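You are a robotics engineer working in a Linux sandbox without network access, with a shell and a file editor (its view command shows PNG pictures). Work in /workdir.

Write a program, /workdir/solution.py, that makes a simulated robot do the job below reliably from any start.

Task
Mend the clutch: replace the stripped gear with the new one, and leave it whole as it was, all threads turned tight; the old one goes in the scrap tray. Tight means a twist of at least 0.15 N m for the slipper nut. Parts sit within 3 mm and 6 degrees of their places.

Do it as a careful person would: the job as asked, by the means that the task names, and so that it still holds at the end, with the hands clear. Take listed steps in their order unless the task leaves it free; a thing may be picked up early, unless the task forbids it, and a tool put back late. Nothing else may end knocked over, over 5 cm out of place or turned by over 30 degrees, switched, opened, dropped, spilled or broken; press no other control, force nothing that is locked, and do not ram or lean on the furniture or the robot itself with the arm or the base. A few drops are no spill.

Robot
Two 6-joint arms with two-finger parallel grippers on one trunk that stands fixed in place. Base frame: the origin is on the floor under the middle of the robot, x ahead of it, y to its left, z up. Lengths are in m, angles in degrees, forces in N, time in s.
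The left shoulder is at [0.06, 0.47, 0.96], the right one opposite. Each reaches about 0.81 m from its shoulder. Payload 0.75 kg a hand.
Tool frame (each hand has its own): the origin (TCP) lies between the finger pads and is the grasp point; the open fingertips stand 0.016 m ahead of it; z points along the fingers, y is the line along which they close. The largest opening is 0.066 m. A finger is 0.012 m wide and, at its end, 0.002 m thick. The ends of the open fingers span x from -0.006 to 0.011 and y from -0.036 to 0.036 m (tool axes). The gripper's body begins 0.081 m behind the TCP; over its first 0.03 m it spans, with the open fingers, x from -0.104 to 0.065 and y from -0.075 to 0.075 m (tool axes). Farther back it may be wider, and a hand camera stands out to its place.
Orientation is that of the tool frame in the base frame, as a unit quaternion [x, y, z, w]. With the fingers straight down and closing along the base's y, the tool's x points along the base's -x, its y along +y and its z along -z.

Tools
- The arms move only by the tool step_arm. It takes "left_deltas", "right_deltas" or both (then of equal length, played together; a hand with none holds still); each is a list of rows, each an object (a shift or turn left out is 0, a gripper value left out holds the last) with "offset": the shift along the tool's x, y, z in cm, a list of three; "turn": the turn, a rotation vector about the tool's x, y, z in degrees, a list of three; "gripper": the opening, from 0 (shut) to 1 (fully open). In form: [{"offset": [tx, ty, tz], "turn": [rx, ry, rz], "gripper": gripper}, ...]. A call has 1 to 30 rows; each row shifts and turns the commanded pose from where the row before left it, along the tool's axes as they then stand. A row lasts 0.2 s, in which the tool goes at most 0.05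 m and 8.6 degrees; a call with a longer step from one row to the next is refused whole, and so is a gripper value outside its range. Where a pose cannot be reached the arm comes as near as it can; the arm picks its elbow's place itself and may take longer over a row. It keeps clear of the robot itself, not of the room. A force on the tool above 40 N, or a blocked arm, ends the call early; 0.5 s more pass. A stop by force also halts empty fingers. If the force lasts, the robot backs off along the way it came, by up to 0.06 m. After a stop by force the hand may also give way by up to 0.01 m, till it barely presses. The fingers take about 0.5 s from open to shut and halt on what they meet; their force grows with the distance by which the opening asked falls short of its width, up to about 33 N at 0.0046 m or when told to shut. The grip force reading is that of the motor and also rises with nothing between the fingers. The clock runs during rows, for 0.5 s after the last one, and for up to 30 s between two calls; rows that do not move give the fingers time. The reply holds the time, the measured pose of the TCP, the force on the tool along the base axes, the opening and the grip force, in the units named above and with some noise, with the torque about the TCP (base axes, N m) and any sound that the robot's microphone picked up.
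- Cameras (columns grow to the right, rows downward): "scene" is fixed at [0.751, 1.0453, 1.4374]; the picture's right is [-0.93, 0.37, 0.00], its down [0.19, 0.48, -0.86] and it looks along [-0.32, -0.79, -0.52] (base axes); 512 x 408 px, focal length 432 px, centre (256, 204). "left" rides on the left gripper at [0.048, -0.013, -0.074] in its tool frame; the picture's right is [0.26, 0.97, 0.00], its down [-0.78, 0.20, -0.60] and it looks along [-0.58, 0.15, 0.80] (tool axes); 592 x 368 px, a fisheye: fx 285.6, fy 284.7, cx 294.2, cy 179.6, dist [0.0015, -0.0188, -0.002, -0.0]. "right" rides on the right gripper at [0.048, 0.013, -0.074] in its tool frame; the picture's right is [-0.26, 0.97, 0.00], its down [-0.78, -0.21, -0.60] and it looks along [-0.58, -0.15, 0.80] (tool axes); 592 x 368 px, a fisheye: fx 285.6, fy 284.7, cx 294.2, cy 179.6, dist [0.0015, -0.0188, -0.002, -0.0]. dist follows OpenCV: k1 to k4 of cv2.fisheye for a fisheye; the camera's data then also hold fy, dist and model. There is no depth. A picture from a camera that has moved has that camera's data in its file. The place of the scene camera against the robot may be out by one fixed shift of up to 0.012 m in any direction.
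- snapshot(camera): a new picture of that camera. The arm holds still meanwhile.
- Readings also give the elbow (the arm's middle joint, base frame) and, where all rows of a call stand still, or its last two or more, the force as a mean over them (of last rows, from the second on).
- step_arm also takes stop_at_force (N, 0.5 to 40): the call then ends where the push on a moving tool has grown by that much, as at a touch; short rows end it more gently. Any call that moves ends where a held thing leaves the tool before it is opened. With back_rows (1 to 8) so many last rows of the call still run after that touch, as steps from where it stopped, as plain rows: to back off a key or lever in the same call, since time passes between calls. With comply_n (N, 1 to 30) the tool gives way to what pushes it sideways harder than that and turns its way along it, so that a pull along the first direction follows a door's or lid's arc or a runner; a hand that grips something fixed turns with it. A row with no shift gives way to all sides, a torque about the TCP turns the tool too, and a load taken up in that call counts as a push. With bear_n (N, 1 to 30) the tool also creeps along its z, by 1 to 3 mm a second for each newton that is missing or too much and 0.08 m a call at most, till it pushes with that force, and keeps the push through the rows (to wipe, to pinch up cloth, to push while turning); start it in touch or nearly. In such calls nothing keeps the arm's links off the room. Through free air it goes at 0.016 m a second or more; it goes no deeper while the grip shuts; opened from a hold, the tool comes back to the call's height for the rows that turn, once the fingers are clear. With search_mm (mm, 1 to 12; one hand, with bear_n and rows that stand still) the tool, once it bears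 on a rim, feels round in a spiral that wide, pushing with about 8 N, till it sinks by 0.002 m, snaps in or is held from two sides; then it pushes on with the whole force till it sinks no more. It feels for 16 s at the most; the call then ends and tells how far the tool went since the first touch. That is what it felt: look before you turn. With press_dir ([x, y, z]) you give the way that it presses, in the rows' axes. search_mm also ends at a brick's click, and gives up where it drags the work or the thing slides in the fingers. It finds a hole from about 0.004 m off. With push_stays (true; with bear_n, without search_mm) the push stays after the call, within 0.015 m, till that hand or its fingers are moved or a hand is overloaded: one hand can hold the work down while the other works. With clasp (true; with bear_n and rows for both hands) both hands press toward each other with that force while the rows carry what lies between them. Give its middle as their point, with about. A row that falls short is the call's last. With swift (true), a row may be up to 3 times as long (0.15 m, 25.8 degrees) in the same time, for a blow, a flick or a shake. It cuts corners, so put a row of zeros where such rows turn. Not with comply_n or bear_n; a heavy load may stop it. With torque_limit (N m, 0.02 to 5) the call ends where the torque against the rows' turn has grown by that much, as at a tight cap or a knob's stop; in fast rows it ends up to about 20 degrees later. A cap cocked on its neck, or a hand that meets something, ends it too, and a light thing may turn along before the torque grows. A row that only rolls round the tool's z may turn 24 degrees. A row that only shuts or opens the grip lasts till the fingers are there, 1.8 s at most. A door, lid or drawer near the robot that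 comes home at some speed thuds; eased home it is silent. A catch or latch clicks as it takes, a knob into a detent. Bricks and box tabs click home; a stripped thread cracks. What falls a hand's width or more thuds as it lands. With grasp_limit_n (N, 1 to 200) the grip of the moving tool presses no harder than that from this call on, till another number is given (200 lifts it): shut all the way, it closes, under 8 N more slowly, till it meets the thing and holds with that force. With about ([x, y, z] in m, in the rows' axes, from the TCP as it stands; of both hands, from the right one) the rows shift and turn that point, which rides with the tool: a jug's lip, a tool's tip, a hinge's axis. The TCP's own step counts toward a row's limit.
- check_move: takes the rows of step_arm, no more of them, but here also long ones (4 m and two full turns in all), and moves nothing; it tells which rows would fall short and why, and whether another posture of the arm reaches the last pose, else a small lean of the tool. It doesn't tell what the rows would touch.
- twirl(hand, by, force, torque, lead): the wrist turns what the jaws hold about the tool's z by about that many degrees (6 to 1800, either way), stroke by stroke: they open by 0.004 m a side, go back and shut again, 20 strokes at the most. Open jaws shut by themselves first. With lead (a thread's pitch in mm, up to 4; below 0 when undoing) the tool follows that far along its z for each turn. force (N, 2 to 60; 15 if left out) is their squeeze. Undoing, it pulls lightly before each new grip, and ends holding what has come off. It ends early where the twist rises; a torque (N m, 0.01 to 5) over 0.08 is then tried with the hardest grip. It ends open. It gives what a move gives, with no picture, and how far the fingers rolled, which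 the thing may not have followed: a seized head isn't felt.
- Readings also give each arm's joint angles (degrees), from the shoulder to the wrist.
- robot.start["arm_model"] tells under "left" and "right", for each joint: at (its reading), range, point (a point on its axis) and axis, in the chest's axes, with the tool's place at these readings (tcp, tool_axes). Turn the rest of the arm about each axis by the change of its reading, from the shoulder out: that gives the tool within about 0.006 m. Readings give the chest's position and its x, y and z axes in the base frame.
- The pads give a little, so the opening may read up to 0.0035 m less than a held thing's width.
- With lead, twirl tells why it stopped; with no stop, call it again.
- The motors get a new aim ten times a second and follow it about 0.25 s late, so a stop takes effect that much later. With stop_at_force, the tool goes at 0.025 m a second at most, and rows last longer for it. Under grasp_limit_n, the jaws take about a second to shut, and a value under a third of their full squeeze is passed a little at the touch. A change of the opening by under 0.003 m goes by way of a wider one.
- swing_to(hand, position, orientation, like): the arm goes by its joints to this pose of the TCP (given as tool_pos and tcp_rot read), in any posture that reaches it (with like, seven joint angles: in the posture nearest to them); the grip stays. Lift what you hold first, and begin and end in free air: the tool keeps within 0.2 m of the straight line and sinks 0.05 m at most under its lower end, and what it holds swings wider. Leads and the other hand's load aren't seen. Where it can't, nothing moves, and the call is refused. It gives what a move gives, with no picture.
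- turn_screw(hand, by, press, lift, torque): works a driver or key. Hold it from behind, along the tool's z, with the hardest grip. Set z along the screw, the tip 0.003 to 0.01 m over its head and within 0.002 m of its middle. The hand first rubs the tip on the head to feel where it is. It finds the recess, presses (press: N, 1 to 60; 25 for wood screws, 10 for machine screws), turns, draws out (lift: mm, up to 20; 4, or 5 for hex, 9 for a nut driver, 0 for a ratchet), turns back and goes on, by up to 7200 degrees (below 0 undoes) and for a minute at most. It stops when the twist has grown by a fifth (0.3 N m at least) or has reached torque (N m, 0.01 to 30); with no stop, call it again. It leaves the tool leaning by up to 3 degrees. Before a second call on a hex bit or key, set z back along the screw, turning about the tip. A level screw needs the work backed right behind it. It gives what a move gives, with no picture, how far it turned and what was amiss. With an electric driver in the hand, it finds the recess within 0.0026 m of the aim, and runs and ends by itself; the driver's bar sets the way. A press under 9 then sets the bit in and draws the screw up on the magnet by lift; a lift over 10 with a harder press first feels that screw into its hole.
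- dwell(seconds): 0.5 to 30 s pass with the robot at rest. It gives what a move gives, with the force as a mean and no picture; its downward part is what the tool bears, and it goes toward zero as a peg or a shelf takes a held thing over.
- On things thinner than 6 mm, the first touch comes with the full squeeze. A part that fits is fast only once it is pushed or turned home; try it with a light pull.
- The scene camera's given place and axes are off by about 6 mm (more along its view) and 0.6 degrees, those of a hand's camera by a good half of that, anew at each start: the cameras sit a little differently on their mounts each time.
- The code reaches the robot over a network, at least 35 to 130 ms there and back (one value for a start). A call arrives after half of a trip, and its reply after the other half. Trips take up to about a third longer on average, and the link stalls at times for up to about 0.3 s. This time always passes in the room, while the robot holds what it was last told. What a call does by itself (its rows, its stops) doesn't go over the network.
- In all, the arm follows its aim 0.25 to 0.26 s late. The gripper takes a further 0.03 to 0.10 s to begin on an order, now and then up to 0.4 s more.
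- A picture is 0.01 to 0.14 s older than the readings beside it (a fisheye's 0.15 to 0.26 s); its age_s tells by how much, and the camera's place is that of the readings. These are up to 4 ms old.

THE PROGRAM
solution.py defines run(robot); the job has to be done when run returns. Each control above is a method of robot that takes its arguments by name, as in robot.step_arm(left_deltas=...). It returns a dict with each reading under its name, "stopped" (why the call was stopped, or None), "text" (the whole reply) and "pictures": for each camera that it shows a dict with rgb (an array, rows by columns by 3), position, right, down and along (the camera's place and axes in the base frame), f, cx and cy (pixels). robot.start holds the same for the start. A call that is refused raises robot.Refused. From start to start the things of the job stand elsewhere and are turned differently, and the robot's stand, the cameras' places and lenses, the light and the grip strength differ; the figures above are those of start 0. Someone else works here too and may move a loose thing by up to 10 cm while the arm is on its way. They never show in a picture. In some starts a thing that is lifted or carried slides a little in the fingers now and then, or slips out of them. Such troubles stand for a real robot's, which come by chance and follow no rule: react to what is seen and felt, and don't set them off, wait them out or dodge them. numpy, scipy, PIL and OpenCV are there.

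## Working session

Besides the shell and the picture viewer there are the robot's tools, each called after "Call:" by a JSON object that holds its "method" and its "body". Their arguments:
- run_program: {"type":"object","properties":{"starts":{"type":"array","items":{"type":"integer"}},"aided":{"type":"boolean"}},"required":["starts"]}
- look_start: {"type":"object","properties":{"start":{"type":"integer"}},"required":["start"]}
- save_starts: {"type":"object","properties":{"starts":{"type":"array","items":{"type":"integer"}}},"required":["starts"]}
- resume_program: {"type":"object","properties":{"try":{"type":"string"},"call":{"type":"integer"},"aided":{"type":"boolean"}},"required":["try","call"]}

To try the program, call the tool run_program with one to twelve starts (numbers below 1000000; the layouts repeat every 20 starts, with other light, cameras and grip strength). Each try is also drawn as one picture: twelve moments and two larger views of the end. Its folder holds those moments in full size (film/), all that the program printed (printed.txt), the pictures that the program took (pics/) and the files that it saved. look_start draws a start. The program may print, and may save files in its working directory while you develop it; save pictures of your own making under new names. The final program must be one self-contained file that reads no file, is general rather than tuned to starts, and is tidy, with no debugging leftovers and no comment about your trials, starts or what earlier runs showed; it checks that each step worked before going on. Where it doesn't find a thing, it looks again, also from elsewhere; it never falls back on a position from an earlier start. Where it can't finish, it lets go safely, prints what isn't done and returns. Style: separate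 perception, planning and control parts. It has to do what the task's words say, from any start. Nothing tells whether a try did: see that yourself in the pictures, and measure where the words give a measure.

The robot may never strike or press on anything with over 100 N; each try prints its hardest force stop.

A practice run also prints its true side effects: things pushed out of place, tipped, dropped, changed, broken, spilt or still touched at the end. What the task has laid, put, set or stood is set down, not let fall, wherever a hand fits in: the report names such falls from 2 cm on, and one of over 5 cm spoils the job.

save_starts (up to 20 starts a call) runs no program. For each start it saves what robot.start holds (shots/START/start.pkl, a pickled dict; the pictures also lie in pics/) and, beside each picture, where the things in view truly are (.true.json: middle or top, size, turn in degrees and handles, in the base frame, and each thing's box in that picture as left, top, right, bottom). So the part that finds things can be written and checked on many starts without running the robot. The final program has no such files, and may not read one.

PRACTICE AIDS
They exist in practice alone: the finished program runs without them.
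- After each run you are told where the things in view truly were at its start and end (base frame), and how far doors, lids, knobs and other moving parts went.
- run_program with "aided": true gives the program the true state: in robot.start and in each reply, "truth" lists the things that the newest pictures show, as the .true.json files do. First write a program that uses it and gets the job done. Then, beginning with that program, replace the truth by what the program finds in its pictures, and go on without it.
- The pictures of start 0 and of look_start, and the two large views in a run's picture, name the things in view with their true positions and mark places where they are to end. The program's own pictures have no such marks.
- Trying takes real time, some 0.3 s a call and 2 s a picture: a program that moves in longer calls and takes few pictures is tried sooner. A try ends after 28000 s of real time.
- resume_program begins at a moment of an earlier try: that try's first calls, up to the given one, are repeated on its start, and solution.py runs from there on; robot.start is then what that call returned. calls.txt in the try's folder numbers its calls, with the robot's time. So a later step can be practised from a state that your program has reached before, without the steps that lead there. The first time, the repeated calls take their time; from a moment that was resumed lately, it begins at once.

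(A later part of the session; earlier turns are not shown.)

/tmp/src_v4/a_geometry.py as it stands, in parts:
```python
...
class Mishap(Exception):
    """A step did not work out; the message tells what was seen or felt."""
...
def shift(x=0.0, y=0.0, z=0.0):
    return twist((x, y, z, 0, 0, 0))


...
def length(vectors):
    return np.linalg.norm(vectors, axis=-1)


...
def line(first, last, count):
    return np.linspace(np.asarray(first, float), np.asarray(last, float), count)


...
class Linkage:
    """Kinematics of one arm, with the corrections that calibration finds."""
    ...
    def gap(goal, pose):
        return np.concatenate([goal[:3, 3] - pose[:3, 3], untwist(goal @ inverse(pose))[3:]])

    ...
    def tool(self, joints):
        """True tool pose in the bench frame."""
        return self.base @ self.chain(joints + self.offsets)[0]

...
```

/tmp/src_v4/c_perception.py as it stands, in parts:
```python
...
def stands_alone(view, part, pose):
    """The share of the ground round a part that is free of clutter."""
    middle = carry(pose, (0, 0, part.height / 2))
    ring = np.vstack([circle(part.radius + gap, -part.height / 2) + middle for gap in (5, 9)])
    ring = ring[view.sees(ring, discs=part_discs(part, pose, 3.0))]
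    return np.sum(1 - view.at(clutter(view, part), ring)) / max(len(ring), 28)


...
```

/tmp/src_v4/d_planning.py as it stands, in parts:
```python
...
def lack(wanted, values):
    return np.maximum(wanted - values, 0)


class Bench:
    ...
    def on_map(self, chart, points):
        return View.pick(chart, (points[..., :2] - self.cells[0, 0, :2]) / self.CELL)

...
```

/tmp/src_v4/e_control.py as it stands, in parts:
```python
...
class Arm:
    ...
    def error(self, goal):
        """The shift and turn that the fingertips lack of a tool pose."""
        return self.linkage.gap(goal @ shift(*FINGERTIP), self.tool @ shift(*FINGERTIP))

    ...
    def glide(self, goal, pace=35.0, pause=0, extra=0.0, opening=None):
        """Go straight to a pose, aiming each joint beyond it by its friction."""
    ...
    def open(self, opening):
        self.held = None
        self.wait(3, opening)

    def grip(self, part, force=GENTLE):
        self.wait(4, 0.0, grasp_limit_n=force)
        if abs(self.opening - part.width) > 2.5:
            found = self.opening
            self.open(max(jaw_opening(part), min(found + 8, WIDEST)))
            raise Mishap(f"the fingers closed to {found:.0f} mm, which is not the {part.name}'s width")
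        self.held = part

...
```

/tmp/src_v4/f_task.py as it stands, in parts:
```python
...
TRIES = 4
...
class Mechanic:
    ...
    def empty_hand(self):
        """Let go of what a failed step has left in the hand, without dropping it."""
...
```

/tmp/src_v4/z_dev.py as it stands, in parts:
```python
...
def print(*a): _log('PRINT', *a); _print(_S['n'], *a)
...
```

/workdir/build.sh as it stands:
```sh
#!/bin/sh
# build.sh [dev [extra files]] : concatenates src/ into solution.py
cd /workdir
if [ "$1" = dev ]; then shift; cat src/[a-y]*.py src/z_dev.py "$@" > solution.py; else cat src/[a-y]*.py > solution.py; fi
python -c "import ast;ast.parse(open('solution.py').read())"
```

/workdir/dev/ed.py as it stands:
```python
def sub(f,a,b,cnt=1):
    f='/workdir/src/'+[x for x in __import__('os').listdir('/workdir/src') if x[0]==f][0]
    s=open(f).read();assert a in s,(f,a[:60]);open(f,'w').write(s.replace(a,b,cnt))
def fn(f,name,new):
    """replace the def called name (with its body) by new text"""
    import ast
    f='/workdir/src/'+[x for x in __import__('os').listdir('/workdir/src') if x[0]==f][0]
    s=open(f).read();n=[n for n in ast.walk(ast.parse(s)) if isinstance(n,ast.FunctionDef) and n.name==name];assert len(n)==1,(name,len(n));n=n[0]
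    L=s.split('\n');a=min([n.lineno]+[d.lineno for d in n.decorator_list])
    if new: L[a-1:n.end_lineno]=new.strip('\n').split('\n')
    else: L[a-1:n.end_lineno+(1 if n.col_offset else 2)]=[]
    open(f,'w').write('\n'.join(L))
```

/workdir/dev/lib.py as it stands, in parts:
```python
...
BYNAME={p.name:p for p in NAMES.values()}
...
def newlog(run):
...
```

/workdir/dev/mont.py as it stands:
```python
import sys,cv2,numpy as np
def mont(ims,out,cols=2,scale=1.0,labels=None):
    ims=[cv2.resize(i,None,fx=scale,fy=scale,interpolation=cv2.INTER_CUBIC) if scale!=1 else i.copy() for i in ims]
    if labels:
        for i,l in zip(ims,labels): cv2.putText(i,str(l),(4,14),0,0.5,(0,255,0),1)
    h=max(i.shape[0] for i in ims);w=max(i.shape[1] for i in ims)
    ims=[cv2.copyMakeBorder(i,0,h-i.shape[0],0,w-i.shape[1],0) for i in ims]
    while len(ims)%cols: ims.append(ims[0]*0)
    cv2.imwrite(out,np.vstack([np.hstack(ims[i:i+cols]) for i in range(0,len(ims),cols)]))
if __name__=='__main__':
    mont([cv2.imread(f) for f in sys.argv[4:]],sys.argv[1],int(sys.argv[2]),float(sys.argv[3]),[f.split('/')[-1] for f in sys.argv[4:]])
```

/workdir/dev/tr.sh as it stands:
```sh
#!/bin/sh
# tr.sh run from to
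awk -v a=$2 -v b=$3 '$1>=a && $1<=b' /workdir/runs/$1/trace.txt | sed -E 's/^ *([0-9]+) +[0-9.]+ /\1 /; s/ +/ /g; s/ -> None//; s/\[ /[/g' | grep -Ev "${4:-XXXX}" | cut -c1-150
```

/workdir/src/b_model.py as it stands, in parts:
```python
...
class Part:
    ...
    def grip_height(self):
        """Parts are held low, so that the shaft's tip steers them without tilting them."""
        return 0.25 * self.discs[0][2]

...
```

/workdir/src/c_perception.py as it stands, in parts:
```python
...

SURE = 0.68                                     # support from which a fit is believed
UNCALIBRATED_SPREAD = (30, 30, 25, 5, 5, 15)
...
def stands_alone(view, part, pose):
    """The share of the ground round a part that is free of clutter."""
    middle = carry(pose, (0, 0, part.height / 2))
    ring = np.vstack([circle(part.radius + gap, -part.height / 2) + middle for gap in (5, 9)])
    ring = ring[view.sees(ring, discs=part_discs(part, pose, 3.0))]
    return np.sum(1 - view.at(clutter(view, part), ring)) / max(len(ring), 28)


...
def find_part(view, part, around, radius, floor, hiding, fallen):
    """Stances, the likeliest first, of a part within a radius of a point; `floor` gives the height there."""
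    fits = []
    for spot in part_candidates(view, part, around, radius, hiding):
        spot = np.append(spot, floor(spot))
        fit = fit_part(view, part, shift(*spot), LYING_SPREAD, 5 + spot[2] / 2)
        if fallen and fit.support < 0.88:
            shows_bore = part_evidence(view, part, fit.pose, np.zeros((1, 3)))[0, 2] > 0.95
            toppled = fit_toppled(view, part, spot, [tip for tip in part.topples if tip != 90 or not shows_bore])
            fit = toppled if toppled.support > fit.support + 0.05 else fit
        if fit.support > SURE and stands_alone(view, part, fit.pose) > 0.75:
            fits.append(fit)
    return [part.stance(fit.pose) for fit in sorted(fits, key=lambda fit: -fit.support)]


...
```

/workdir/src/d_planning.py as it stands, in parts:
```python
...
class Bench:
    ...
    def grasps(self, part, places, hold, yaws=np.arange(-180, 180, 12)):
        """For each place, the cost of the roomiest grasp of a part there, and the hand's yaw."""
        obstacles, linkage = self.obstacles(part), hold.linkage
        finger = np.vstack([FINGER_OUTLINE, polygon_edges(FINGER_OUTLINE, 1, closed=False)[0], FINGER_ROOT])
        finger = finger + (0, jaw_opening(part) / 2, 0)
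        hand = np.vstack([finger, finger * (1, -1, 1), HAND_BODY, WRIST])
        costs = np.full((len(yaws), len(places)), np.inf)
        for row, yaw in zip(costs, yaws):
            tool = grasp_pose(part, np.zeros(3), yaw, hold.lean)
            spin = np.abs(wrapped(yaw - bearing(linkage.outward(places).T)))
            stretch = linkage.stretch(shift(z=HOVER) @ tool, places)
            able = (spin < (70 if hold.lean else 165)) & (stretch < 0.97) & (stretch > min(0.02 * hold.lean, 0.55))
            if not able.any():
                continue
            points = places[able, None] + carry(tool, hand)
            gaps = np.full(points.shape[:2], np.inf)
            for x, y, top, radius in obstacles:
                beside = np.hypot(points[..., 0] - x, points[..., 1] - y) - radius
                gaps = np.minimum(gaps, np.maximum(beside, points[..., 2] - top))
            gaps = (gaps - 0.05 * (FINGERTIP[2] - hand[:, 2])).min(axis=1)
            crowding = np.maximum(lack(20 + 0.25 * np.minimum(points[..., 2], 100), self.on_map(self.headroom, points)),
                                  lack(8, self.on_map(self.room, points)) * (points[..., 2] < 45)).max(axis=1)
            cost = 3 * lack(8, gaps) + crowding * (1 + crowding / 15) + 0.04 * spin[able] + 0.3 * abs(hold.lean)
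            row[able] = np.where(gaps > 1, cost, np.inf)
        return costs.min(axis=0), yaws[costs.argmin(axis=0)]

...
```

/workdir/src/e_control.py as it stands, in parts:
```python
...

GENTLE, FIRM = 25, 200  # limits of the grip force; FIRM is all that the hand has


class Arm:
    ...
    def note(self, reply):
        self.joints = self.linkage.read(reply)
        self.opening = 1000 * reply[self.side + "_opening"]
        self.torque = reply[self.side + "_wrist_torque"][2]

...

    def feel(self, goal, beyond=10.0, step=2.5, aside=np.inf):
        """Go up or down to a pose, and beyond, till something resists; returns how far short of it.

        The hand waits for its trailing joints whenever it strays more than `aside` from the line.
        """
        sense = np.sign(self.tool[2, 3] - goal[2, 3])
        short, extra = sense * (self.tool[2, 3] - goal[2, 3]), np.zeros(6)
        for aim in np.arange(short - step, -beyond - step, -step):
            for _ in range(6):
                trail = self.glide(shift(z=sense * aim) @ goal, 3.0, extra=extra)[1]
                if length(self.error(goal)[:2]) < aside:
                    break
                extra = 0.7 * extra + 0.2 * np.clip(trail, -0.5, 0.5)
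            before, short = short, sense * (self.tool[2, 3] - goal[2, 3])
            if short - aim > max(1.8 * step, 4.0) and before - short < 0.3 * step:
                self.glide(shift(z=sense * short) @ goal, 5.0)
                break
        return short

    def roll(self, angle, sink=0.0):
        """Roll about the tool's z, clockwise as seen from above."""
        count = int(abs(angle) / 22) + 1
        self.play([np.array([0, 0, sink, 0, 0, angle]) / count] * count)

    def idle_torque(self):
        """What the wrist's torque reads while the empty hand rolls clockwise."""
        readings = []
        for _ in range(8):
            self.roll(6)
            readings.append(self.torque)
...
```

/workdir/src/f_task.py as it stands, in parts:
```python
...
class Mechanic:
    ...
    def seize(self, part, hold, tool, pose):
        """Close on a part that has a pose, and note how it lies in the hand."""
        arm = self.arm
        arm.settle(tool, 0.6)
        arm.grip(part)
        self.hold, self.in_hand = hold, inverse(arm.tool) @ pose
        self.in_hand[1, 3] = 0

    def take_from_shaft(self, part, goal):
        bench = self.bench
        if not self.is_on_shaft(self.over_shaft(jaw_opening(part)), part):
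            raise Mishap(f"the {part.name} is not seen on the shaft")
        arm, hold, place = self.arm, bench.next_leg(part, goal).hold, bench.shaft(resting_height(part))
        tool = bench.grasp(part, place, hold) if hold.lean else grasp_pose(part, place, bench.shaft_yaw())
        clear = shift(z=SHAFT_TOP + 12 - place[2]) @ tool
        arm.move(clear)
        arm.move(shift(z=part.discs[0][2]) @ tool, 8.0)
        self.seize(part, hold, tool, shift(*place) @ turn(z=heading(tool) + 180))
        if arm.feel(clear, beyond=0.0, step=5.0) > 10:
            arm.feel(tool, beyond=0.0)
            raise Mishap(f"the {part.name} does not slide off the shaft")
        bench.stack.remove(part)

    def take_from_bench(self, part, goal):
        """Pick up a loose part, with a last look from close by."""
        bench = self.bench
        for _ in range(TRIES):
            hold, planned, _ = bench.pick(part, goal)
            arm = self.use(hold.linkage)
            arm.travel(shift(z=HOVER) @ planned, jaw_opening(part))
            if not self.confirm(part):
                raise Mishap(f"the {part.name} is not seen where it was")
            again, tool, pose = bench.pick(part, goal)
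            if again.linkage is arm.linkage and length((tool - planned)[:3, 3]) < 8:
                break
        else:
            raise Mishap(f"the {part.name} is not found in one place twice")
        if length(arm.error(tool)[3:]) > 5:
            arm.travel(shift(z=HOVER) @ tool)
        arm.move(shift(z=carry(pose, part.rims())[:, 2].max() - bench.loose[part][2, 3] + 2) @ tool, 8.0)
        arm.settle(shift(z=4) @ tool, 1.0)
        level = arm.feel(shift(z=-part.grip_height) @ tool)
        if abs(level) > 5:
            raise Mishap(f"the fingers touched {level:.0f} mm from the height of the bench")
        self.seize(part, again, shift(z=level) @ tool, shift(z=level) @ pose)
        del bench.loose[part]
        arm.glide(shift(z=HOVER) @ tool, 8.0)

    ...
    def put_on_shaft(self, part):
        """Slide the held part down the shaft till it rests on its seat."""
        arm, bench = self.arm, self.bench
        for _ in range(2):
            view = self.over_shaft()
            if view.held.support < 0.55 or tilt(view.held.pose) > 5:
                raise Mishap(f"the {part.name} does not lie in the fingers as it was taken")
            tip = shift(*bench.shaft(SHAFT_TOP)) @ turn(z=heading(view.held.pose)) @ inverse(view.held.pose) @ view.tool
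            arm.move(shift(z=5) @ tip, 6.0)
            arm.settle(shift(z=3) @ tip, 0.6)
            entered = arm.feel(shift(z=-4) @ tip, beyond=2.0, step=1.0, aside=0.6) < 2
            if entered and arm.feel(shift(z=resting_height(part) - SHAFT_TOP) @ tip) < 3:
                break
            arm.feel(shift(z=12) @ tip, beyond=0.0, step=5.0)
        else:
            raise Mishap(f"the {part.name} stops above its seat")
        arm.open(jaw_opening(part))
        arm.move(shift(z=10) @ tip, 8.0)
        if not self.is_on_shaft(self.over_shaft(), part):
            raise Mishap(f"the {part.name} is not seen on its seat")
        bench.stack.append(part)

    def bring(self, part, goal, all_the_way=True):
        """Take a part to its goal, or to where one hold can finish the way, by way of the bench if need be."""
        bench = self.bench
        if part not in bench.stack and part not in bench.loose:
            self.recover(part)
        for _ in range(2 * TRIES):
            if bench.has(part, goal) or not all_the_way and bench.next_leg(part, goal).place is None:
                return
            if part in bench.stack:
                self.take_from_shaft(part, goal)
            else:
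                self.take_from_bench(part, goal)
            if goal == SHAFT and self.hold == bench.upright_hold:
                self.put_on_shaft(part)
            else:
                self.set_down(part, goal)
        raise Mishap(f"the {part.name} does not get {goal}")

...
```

```bash
cd /workdir && cat > /tmp/t.py <<'EOF'
import sys;sys.path.insert(0,'/workdir/dev')
from lib import *
import itertools
for run in sorted(glob.glob('runs/020*')):
    L=newlog(run[5:]);out=[]
    C=L['calls']
    for i,c in enumerate(C[:-1]):
        if not c['where'].endswith('feel'): continue
        lag=c['tool'][2,3]-c['goal'][2,3];nx=C[i+1]
        if lag>3.9 and abs(nx['goal'][2,3]-c['tool'][2,3])<1e-6 and nx['where']==c['where']:
            out.append('%s%.0f/%.0f'%(c['where'].split('/')[-2][0],lag,c['F'][2])+('@%d'%c['n'] if c['F'][2]<6 or c['F'][2]>24 else ''))
    print(run[5:],*out)
L=newlog('020_start64');C=L['calls'];i=np.argmax([c['F'][2] for c in C])
for c in C[i-22:i+3]: print(c['n'],c['where'][-15:],c['goal'][2,3].round(1),Linkage.gap(c['tool'],c['goal'])[:3],c['F'])
EOF
python /tmp/t.py
```

```text
020_start45 s5/13 s6/11 s6/16 s5/12 s6/8 t7/13 s5/8 t5/9 p6/13 t6/13 t5/15 p7/15 t5/16 p7/13 t6/13 p6/14 t5/17 p5/12
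020_start50 t6/4@65 s5/5@89 s6/10 s5/4@297 s6/15 s5/13 s5/4@443 t5/5@465 p5/12 t5/12 p7/15 t6/16 p7/11 t6/7 p7/9 t6/7 p5/11
020_start51 t6/11 s7/7 s5/9 s5/10 s5/6 s6/19 s5/6@370 t6/10 s6/12 t6/4@454 p5/8 t7/16 p5/11 t6/10 p5/8 t7/12 p6/12 t5/11
020_start58 t6/2@52 s5/8 s6/7 s5/13 s7/12 s7/10 s5/8 t7/10 s5/11 t6/6 p5/8 t5/9 p6/9 t6/14 p6/6@737 t6/16 p7/10 t6/10
020_start64 t7/9 s7/10 s10/37@233 s5/8 s6/16 s5/10 s6/6 t6/9 p6/13 t6/7 p7/12 t5/14 p6/13 t7/13 p5/14 t6/21
020_start67
020_start70 t5/5@61 s5/7 s6/8 s5/6 s6/13 s6/8 s5/6 t7/6 p5/9 t7/6 p5/11 t5/7 p7/12 t6/10 p6/10 t6/8
020_start71 t5/8 s6/8 s7/10 s5/6 s7/12 s8/20 s5/3@446 t6/11 s6/13 t7/12 p6/11 t6/14 p6/13 t5/16 p5/10 t5/13 p6/10 t6/15 p6/12
020_start73
020_start75 s7/27@148 s5/16 s5/8 s6/13 s5/10 t5/5@352 p5/11 t6/13 p6/13 t5/14 p6/9 t6/14 p5/8 t6/17
020_start78 t6/10 s5/5@76 s5/12 s6/12 s10/16 s6/9 s7/7 t6/10 s5/11 t5/8 p6/10 t5/6@603 t7/8 s7/12 t5/12 p4/3@722 p6/2@756 s8/12 t7/10 p6/10 t6/12 p7/10 t5/9 p5/11 t6/17
020_start79 t6/12 s5/8 s6/15 s6/12 s5/18 s6/11 t6/6@509 s5/8 t6/2@554 t6/6 p6/12 t6/16 p5/5@716 t5/5@732 p5/7 t5/15 p5/8 t6/17 p5/4@883
208 g/set_down/feel 18.5 [ 0.44 -0.1   1.45] [-0.3, -1.0, 1.4]
209 g/set_down/feel 16.0 [ 0.74 -0.4   3.06] [0.9, -0.5, 10.4]
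210 g/set_down/feel 13.5 [ 0.96 -0.51  5.36] [-1.8, 0.0, 14.9]
211 g/set_down/feel 13.5 [ 1.05 -0.6   5.35] [-1.1, 0.4, 15.1]
212 g/set_down/feel 13.5 [ 1.24 -0.71  4.77] [-2.3, 0.7, 15.9]
213 g/set_down/feel 13.5 [ 1.24 -0.61  4.67] [-4.4, 2.9, 14.3]
214 g/set_down/feel 13.5 [ 1.34 -0.7   4.68] [-4.9, 2.9, 16.2]
215 g/set_down/feel 13.5 [ 1.33 -0.71  4.58] [-3.8, 1.9, 16.9]
216 g/set_down/feel 11.0 [ 1.52 -0.62  6.49] [-3.3, 2.5, 19.4]
217 g/set_down/feel 11.0 [ 1.62 -0.63  6.3 ] [-2.0, 2.1, 20.0]
218 g/set_down/feel 11.0 [ 1.62 -0.62  6.2 ] [-1.5, 2.4, 19.9]
219 g/set_down/feel 11.0 [ 1.7  -0.71  6.1 ] [-1.5, 2.1, 19.3]
220 g/set_down/feel 11.0 [ 1.71 -0.72  5.99] [-2.7, 1.6, 19.6]
221 g/set_down/feel 11.0 [ 1.72 -0.71  6.09] [-2.5, 2.1, 19.8]
222 g/set_down/feel 8.5 [ 2.2 -1.   7.6] [-5.1, 4.6, 24.3]
223 g/set_down/feel 8.5 [ 2.2 -1.   7.6] [-2.4, 2.8, 28.7]
224 g/set_down/feel 8.5 [ 2.21 -1.01  7.61] [-4.3, 1.6, 29.6]
225 g/set_down/feel 8.5 [ 2.21 -1.    7.59] [-3.6, 2.7, 28.9]
226 g/set_down/feel 8.5 [ 2.21 -1.    7.59] [-1.5, 2.4, 27.6]
227 g/set_down/feel 8.5 [ 2.2  -0.99  7.61] [-2.7, 2.0, 27.6]
228 g/set_down/feel 6.0 [ 2.31 -0.91 10.01] [-4.9, 3.4, 37.5]
229 g/set_down/feel 6.0 [ 2.31 -0.91 10.01] [-4.5, 4.7, 37.3]
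230 g/set_down/feel 6.0 [ 2.29 -0.91 10.  ] [-4.9, 2.1, 38.2]
231 g/set_down/feel 6.0 [ 2.29 -0.92 10.  ] [-4.0, 4.4, 37.0]
232 g/set_down/feel 6.0 [ 2.3  -0.92 10.  ] [-5.2, 3.1, 37.3]
```

```bash
cd /workdir && dev/tr.sh 020_start58 125 260 'take_stock|TRUTH|nut_height' | cut -c1-130 | head -60; grep -n "tighten" runs/020_start58/trace.txt
```

```text
126 settle left [362.11 59.47 121.92] [13] [0.32 -0.24 1.09 -0.14 0.01 0. ]
128 roll left -316.00 -1.00 [1] T=-0.04 o=24.9 q6=156.6 [362.14 59.04 123.61]
130 roll left 316.78 [1] T=0.07 o=36.7 q6=-158.7 [361.83 60.43 122.25]
132 track_gearbox v19 -> True [0] [362.04 59.64 0.41 0.05 0.06 0.24] [362.17 59.55 113.41]
138 settle left [362.17 59.54 122.41] [6] [0.03 0.3 0.3 -0.01 0.03 -0. ]
140 roll left -316.00 -1.00 [1] T=-0.04 o=24.4 q6=156.1 [361.62 60.44 123.39]
142 roll left 316.22 [1] T=0.05 o=36.4 q6=-158.8 [362.02 60.95 123.39]
144 track_gearbox v20 -> True [0] [361.88 59.7 0.51 0.03 0.07 0.07] [362.01 59.64 113.51]
153 settle left [362.03 59.64 123.5 ] [9] [-0.07 0.28 0.15 0.11 0.03 -0.02]
155 roll left -316.00 -1.00 [1] T=-0.09 o=24.9 q6=156.4 [358.96 60.93 124.65]
157 roll left 316.37 [1] T=0.04 o=37.0 q6=-158.8 [360.25 60.56 125.3 ]
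159 track_gearbox v21 -> True [0] [359.15 59.34 0.32 0.04 0.06 -1.85] [359.26 59.25 113.32]
179 PRINT Setback: the left hand stays 1.8 mm off its goal.
179 > unscrew 
183 track_gearbox v22 -> True [0] [359.44 58.76 0.08 -0.04 -0.05 -1.81] [359.35 58.83 113.08]
185 roll left 200.49 [1] T=0.08 o=37.0 q6=-159.1 [353.59 60.32 145.77]
187 track_gearbox v23 -> True [0] [359.32 59.26 0.07 0.02 0.03 -1.84] [359.38 59.22 113.07]
197 settle left [359.39 59.21 125.01] [9] [0.05 -0.13 0.03 -0.03 0.18 0.07]
199 roll left -316.00 -1.00 [1] T=-0.07 o=24.4 q6=156.1 [359.1 59.18 125.85]
201 roll left 315.92 [1] T=0.06 o=36.4 q6=-159.0 [358. 59.99 127.4 ]
203 track_gearbox v24 -> True [0] [359.22 59.34 0.41 0.03 0.04 -1.91] [359.29 59.27 113.41]
221 settle left [359.3 59.26 125.52] [18] [0.17 -0.09 0.61 -0.11 0.03 0.14]
223 roll left -316.00 -1.00 [1] T=-0.06 o=24.9 q6=155.7 [359.49 57.9 128.8 ]
225 roll left 316.13 [1] T=0.09 o=37.0 q6=-158.9 [359.78 57.32 129.57]
227 track_gearbox v25 -> True [0] [359.41 59.25 0.28 0.05 0.06 -1.84] [359.52 59.16 113.28]
241 settle left [359.53 59.15 125.89] [14] [0.13 0.33 0.85 -0.02 0.08 -0.12]
243 roll left -316.00 -1.00 [1] T=-0.07 o=24.4 q6=156.2 [359.27 58.69 127.32]
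245 roll left 316.36 [1] T=0.04 o=36.4 q6=-159.1 [359.38 57.98 127.51]
247 track_gearbox v26 -> True [0] [359.48 59.18 0.38 0.04 0.08 -1.78] [359.64 59.11 113.38]
247 > bring slipper nut on the bench
247 > take_from_shaft slipper nut on the bench
251 track_gearbox v27 -> True [0] [359.32 58.97 -0.01 -0.04 -0.05 -1.73] [359.23 59.05 112.99]
251 is_on_shaft v27 slipper nut -> True [0] [1. 0.83 0.94] [0.01 0.03 108.79]
254 settle left [362.17 58.43 127.29] 0.60 [1] [0.49 -0.27 -0.83 0.11 0.08 0.22]
255 seize slipper nut left/0 [362.17 58.43 127.29] [2] [3.13 0. 17.79 0.07 -0.15 0.23] o=24.4
259 feel left [362.17 58.43 143.5 ] -> -6.12 [4] [0.23 0.3 6.12 -0.1 -0.02 0.03]
259 > set_down slipper nut on the bench
264: 847  937.0  > tighten 
```

```bash
cd /workdir && cat > /tmp/e.py <<'EOF'
import sys;sys.path.insert(0,'/workdir/dev')
from ed import *
sub('e','''FIRM is all that the hand has
''','''FIRM is all that the hand has
TOUCH, PRESS = 7, 18    # upward forces: one that friction seldom feigns, and one that it never does
''')
sub('e','''        self.torque = reply''','''        self.push = reply[self.side + "_ft_force"][2]
        self.torque = reply''')
fn('e','settle','''
    def settle(self, goal, across=0.4, along=2.0):
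        """Nudge the tool till it stands at a pose, within so much across and along the vertical."""
        extra = np.zeros(6)
        for attempt in range(20):
            gap = self.error(goal)
            if max(length(gap[:2]) / across, abs(gap[2]) / along, length(gap[3:]) / 2) < 1 + attempt / 12:
                return
            if self.push > PRESS:
                self.glide(shift(z=5) @ self.tool, 5.0)
                break
            extra = 0.9 * extra + 0.3 * self.glide(goal, 5.0, extra=extra)[1]
        raise Mishap(f"the {self.side} hand stays {length(gap[:3]):.1f} mm off its goal")
''')
fn('e','feel','''
    def feel(self, goal, beyond=10.0, step=2.5, aside=np.inf):
        """Go down to a pose, and beyond, till something resists; returns how far short of it.

        The hand waits for its trailing joints whenever it strays more than `aside` from the line.
        """
        short, extra = self.tool[2, 3] - goal[2, 3], np.zeros(6)
        for aim in np.arange(short - step, -beyond - step, -step):
            for _ in range(6):
                trail = self.glide(shift(z=aim) @ goal, 3.0, extra=extra)[1]
                if length(self.error(goal)[:2]) < aside or self.push > TOUCH:
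                    break
                extra = 0.7 * extra + 0.2 * np.clip(trail, -0.5, 0.5)
            before, short = short, self.tool[2, 3] - goal[2, 3]
            lagging = short - aim > (4 if self.push > TOUCH else 8)
            if lagging and before - short < 0.3 * step or self.push > PRESS and short - aim > 2:
                self.glide(shift(z=short) @ goal, 5.0)
                break
        return short

    def lift(self, goal):
        """Go up to a pose in short steps; False if something holds the hand back."""
        for aim in np.arange(self.tool[2, 3] + 5, goal[2, 3] + 5, 5):
            before = self.tool[2, 3]
            self.glide(shift(z=aim - goal[2, 3]) @ goal, 3.0)
            if aim - self.tool[2, 3] > 12 and self.tool[2, 3] - before < 1.5:
                return False
        return True
''')
sub('f','''        if arm.feel(clear, beyond=0.0, step=5.0) > 10:
''','''        if not arm.lift(clear):
''')
sub('f','''            arm.feel(shift(z=12) @ tip, beyond=0.0, step=5.0)
''','''            arm.lift(shift(z=14) @ tip)
''')
sub('f','''        arm.settle(tool, 0.6)
        arm.grip(part)''','''        arm.settle(tool, 0.6, min(0.3 * part.discs[0][2], 1.2))
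        arm.grip(part)''')
sub('b','return 0.25 * self.discs[0][2]','return 0.3 * (self.discs[0][2] - 1.5)')
sub('d','''lack(8, self.on_map(self.room, points)) * (points[..., 2] < 45))''','''4 * lack(8, self.on_map(self.room, points)) * (points[..., 2] < 45))''')
sub('c','/ max(len(ring), 28)','/ max(len(ring), 28 if part.radius < 15 else 14)')
sub('f','''        for _ in range(TRIES):
            try:
                self.empty_hand()''','''        for _ in range(2 * TRIES):
            try:
                self.empty_hand()''')
EOF
python /tmp/e.py; cat dev/t_find.py
```

```text
import sys;sys.path.insert(0,'/workdir/dev')
from lib import *
from multiprocessing import Pool
def job(run):
    L=newlog(run);rows=[]
    if all(v['gearbox'] is None for v in L['views']): return rows
    for i,r in enumerate(L['views']):
        w=r['where']
        if not('search' in w or 'calibrate' in w or w.endswith('set_down') or 'confirm' in w): continue
        if not np.any(L['cal'][r['side']][0]): continue
        v=L['view'](i,True);T=truepos(L,i)
        b=Bench(L['G'],L['K']['left'],L['K']['right']);b.tray=r['tray'];b.stack=b.stack if r['stack'] is None else [BYNAME[n] for n in r['stack']]
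        if r['held']:
            p=BYNAME[r['held']];v.hide(carry(v.tool@r['in_hand'],np.vstack([circle(p.radius+2,z) for z in(0,p.height)])))
        for p in NAMES.values():
            if p!=NEW_GEAR and (i%4 if 'survey' in w else p in b.stack and i%3): continue
            t,listed=T.get(p,(np.zeros(3),False));lying=t[2]<15 and listed and r['held']!=p.name
            vis=v.sees(circle(p.radius,p.height)+t*(1,1,0),discs=b.blinds()).mean() if lying else 0
            got=False
            for spot in part_candidates(v,p,v.eye[:2,3],250,b.blinds()):
                f=fit_part(v,p,shift(*spot,b.floor(spot)),LYING_SPREAD,4+b.floor(spot)/2)
                ok=t[2]<15 and length((f.pose[:3,3]-t)[:2])<6+0.01*length(t-L['G'][:3,3]);got|=ok
                if f.support>0.5 or ok: rows.append(dict(run=run,i=i,part=p.name,ok=ok,vis=vis,sup=f.support,ev=v.debug[2],pose=f.pose,dist=length(v.eye[:3,3]-f.pose[:3,3]),rel=carry(inverse(L['G']),f.pose[:3,3]),hit=stands_alone(v,p,f.pose)))
            if vis>0.9 and not got and length(t[:2]-v.eye[:2,3])<245: rows.append(dict(run=run,i=i,part=p.name,ok=True,vis=vis,sup=0,ev=np.zeros(3),pose=shift(*t[:2]),dist=length(v.eye[:3,3]-t),rel=t,hit=0))
    return rows
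if __name__=='__main__':
    runs=[r[5:] for r in sorted(glob.glob('runs/01[68]_*'))]
    R=sum(Pool(2).map(job,runs,1),[]);pickle.dump(R,open('/tmp/find.pkl','wb'))
```

```bash
cd /workdir && sed -i "s#runs/01\[68\]_\*')#runs/018_*')+glob.glob('runs/020_*')#" dev/t_find.py && time python dev/t_find.py; cat dev/t_find2.py
```

```text
import sys;sys.path.insert(0,'/workdir/dev')
from lib import *
R=[x for x in pickle.load(open('/tmp/find.pkl','rb')) if not(x['run']=='018_start50' and x['i']>26)]
for p in BYNAME:
    for lo,hi in((0,170),(170,290),(290,420)):
        r=[x for x in R if x['part']==p and lo<x['dist']<=hi];t=np.array([(x['sup'],x['hit']) for x in r if x['ok'] and x['vis']>0.9]);f=np.array([x['sup'] for x in r if not x['ok'] and x['hit']>.75]+[0])
        m=(t[:,0]==0).sum();t=t[t[:,0]>0]
        print('%-16s<%d n=%3d miss %d'%(p,hi,len(t),m),np.percentile(t[:,0],(0,10,50)),'alone',np.percentile(t[:,1],(0,5,20)),'false: %d max %.2f'%((f>.68).sum(),f.max()))
real	6m26.:00s
user	12m32.678s
sys	0m12.150s
```

```bash
cd /workdir && cat >> dev/t_find2.py <<'EOF'
for p in BYNAME:
    f=[x for x in R if x['part']==p and not x['ok'] and x['sup']>.68 and length(x['rel'][:2])>70]
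    print(p,len(f),np.histogram([x['hit'] for x in f],[0,.3,.4,.5,.6,.75,9])[0],[(x['run'][-2:],x['i'],x['rel'][:2].round().tolist(),int(x['dist']),round(float(x['sup']),2),round(float(x['hit']),2)) for x in f if x['hit']>.6][:12])
EOF
python dev/t_find2.py
```

```text
stripped gear   <170 n= 44 miss 0 [0.79 0.81 0.85] alone [0.96 1.   1.  ] false: 39 max 0.94
stripped gear   <290 n= 23 miss 0 [0.77 0.86 0.87] alone [1. 1. 1.] false: 14 max 0.96
stripped gear   <420 n=  7 miss 0 [0.85 0.86 0.87] alone [1. 1. 1.] false: 4 max 0.80
new gear        <170 n= 59 miss 1 [0.85 0.87 0.92] alone [1. 1. 1.] false: 0 max 0.62
new gear        <290 n= 82 miss 0 [0.89 0.9  0.95] alone [1. 1. 1.] false: 2 max 0.71
new gear        <420 n= 78 miss 4 [0.87 0.9  0.92] alone [0.82 1.   1.  ] false: 0 max 0.65
pressure plate  <170 n= 50 miss 0 [0.89 0.91 0.92] alone [1. 1. 1.] false: 0 max 0.00
pressure plate  <290 n= 18 miss 0 [0.89 0.9  0.93] alone [1. 1. 1.] false: 0 max 0.00
pressure plate  <420 n= 12 miss 0 [0.9  0.91 0.92] alone [1. 1. 1.] false: 0 max 0.52
spring          <170 n= 39 miss 0 [0.87 0.9  0.94] alone [1. 1. 1.] false: 0 max 0.56
spring          <290 n= 33 miss 1 [0.73 0.77 0.86] alone [0.61 0.79 1.  ] false: 19 max 0.85
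spring          <420 n= 29 miss 0 [0.7  0.74 0.78] alone [0.92 0.94 1.  ] false: 21 max 0.83
spring retainer <170 n= 49 miss 0 [0.84 0.92 0.95] alone [1. 1. 1.] false: 0 max 0.62
spring retainer <290 n= 43 miss 5 [0.65 0.77 0.89] alone [0.79 1.   1.  ] false: 1 max 0.73
spring retainer <420 n= 41 miss 2 [0.45 0.73 0.88] alone [0.82 1.   1.  ] false: 2 max 0.78
slipper nut     <170 n= 57 miss 0 [0.79 0.88 0.94] alone [0.9 1.  1. ] false: 1 max 0.73
slipper nut     <290 n= 43 miss 0 [0.82 0.87 0.95] alone [0.71 0.9  1.  ] false: 32 max 0.77
slipper nut     <420 n= 37 miss 0 [0.81 0.83 0.92] alone [0.64 1.   1.  ] false: 43 max 0.77
stripped gear 69 [ 4  0  2  2  3 58] [('44', 35, [105.0, -188.0], 124, 0.89, 1.0), ('44', 37, [25.0, -125.0], 129, 0.75, 1.0), ('44', 38, [25.0, -125.0], 128, 0.93, 1.0), ('46', 27, [224.0, -163.0], 268, 0.69, 0.96), ('46', 35, [16.0, -141.0], 131, 0.92, 1.0), ('47', 36, [122.0, -82.0], 135, 0.68, 1.0), ('47', 39, [-20.0, -125.0], 137, 0.89, 1.0), ('48', 47, [-53.0, -167.0], 128, 0.69, 1.0), ('48', 48, [-53.0, -167.0], 134, 0.81, 1.0), ('48', 54, [224.0, -161.0], 263, 0.69, 0.98), ('51', 32, [224.0, -166.0], 316, 0.68, 0.99), ('51', 35, [-31.0, -157.0], 258, 0.88, 1.0)]
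new gear 2 [0 0 0 0 0 2] [('70', 18, [252.0, -111.0], 265, 0.71, 0.99), ('75', 37, [78.0, -219.0], 180, 0.7, 1.0)]
pressure plate 2 [0 0 0 0 2 0] [('51', 43, [-61.0, 91.0], 321, 0.69, 0.68), ('71', 43, [-61.0, 88.0], 325, 0.69, 0.69)]
spring 107 [14  8 16  9 19 41] [('44', 38, [190.0, -250.0], 277, 0.7, 0.95), ('46', 8, [124.0, -213.0], 318, 0.75, 0.62), ('46', 34, [201.0, -260.0], 183, 0.78, 0.71), ('46', 35, [187.0, -249.0], 278, 0.76, 1.0), ('47', 35, [182.0, -252.0], 215, 0.76, 0.75), ('47', 36, [139.0, -237.0], 253, 0.71, 0.61), ('47', 36, [136.0, -228.0], 243, 0.7, 0.65), ('48', 4, [59.0, -231.0], 351, 0.69, 0.97), ('48', 47, [49.0, -266.0], 233, 0.73, 0.89), ('48', 48, [54.0, -239.0], 211, 0.71, 0.67), ('48', 51, [56.0, -238.0], 212, 0.71, 0.69), ('49', 43, [188.0, -259.0], 284, 0.73, 0.98)]
spring retainer 37 [14  7  2  8  4  2] [('44', 30, [223.0, -79.0], 268, 0.75, 0.72), ('47', 36, [235.0, -54.0], 196, 0.73, 0.88), ('51', 61, [-60.0, 278.0], 431, 0.71, 0.76), ('51', 38, [246.0, -70.0], 270, 0.69, 0.74), ('67', 15, [225.0, -80.0], 292, 0.79, 0.73), ('70', 41, [227.0, -56.0], 174, 0.72, 0.63)]
slipper nut 113 [12  6  7  4  6 78] [('46', 26, [-63.0, -90.0], 298, 0.71, 1.0), ('46', 29, [-71.0, -83.0], 311, 0.7, 0.68), ('46', 35, [88.0, -256.0], 218, 0.7, 0.61), ('46', 38, [103.0, 59.0], 223, 0.71, 1.0), ('48', 35, [96.0, 65.0], 319, 0.72, 1.0), ('48', 38, [96.0, 64.0], 315, 0.7, 1.0), ('48', 48, [91.0, -279.0], 257, 0.7, 0.79), ('48', 51, [91.0, -279.0], 257, 0.71, 0.77), ('49', 25, [274.0, -27.0], 277, 0.69, 0.99), ('49', 33, [93.0, 58.0], 315, 0.73, 1.0), ('49', 39, [100.0, 64.0], 281, 0.68, 1.0), ('49', 50, [94.0, 75.0], 261, 0.69, 0.64)]
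```

```bash
cd /workdir && python - <<'EOF'
import sys;sys.path.insert(0,'/workdir/dev')
from lib import *
from ed import *
R=[x for x in pickle.load(open('/tmp/find.pkl','rb')) if not(x['run']=='018_start50' and x['i']>26)]
print([(x['part'],x['run'][-2:],x['i'],x['rel'][:2].round().tolist(),int(x['dist']),round(float(x['sup']),2),round(float(x['hit']),2)) for x in R if not x['ok'] and x['sup']>.82 and x['hit']<.76])
sub('c','stands_alone(view, part, fit.pose) > 0.75:','stands_alone(view, part, fit.pose) > (0.75 if fit.support < CERTAIN else 0.5):')
sub('c','if fallen and fit.support < 0.88:','if fallen and fit.support < CERTAIN:')
sub('c','SURE = 0.68                                     # support from which a fit is believed','SURE, CERTAIN = 0.68, 0.88      # support from which a fit is believed, and from which it is beyond doubt')
EOF
./build.sh dev
```

```text
[('spring', '48', 43, [144.0, -243.0], 238, 0.86, 0.4), ('spring retainer', '49', 24, [231.0, 30.0], 293, 0.89, 0.1), ('spring retainer', '51', 8, [217.0, 32.0], 333, 0.83, 0.35), ('spring retainer', '51', 23, [224.0, 21.0], 282, 0.82, 0.3), ('spring', '51', 41, [193.0, -262.0], 317, 0.9, 0.71), ('spring retainer', '58', 21, [229.0, 29.0], 278, 0.88, 0.1), ('slipper nut', '58', 48, [227.0, -45.0], 307, 0.82, 0.57), ('spring retainer', '63', 8, [220.0, 32.0], 333, 0.83, 0.39), ('spring retainer', '45', 37, [240.0, 56.0], 282, 0.82, 0.34), ('spring retainer', '51', 28, [222.0, 22.0], 278, 0.89, 0.25), ('spring', '58', 49, [200.0, -258.0], 294, 0.82, 0.69), ('spring retainer', '67', 24, [229.0, 64.0], 338, 0.88, 0.08), ('spring retainer', '70', 8, [224.0, 27.0], 336, 0.86, 0.33), ('spring retainer', '70', 34, [204.0, 20.0], 273, 0.87, 0.25), ('spring retainer', '71', 28, [222.0, 22.0], 282, 0.82, 0.21), ('spring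 retainer', '75', 28, [203.0, 13.0], 277, 0.82, 0.11), ('spring retainer', '78', 64, [229.0, 26.0], 294, 0.96, 0.08)]
```

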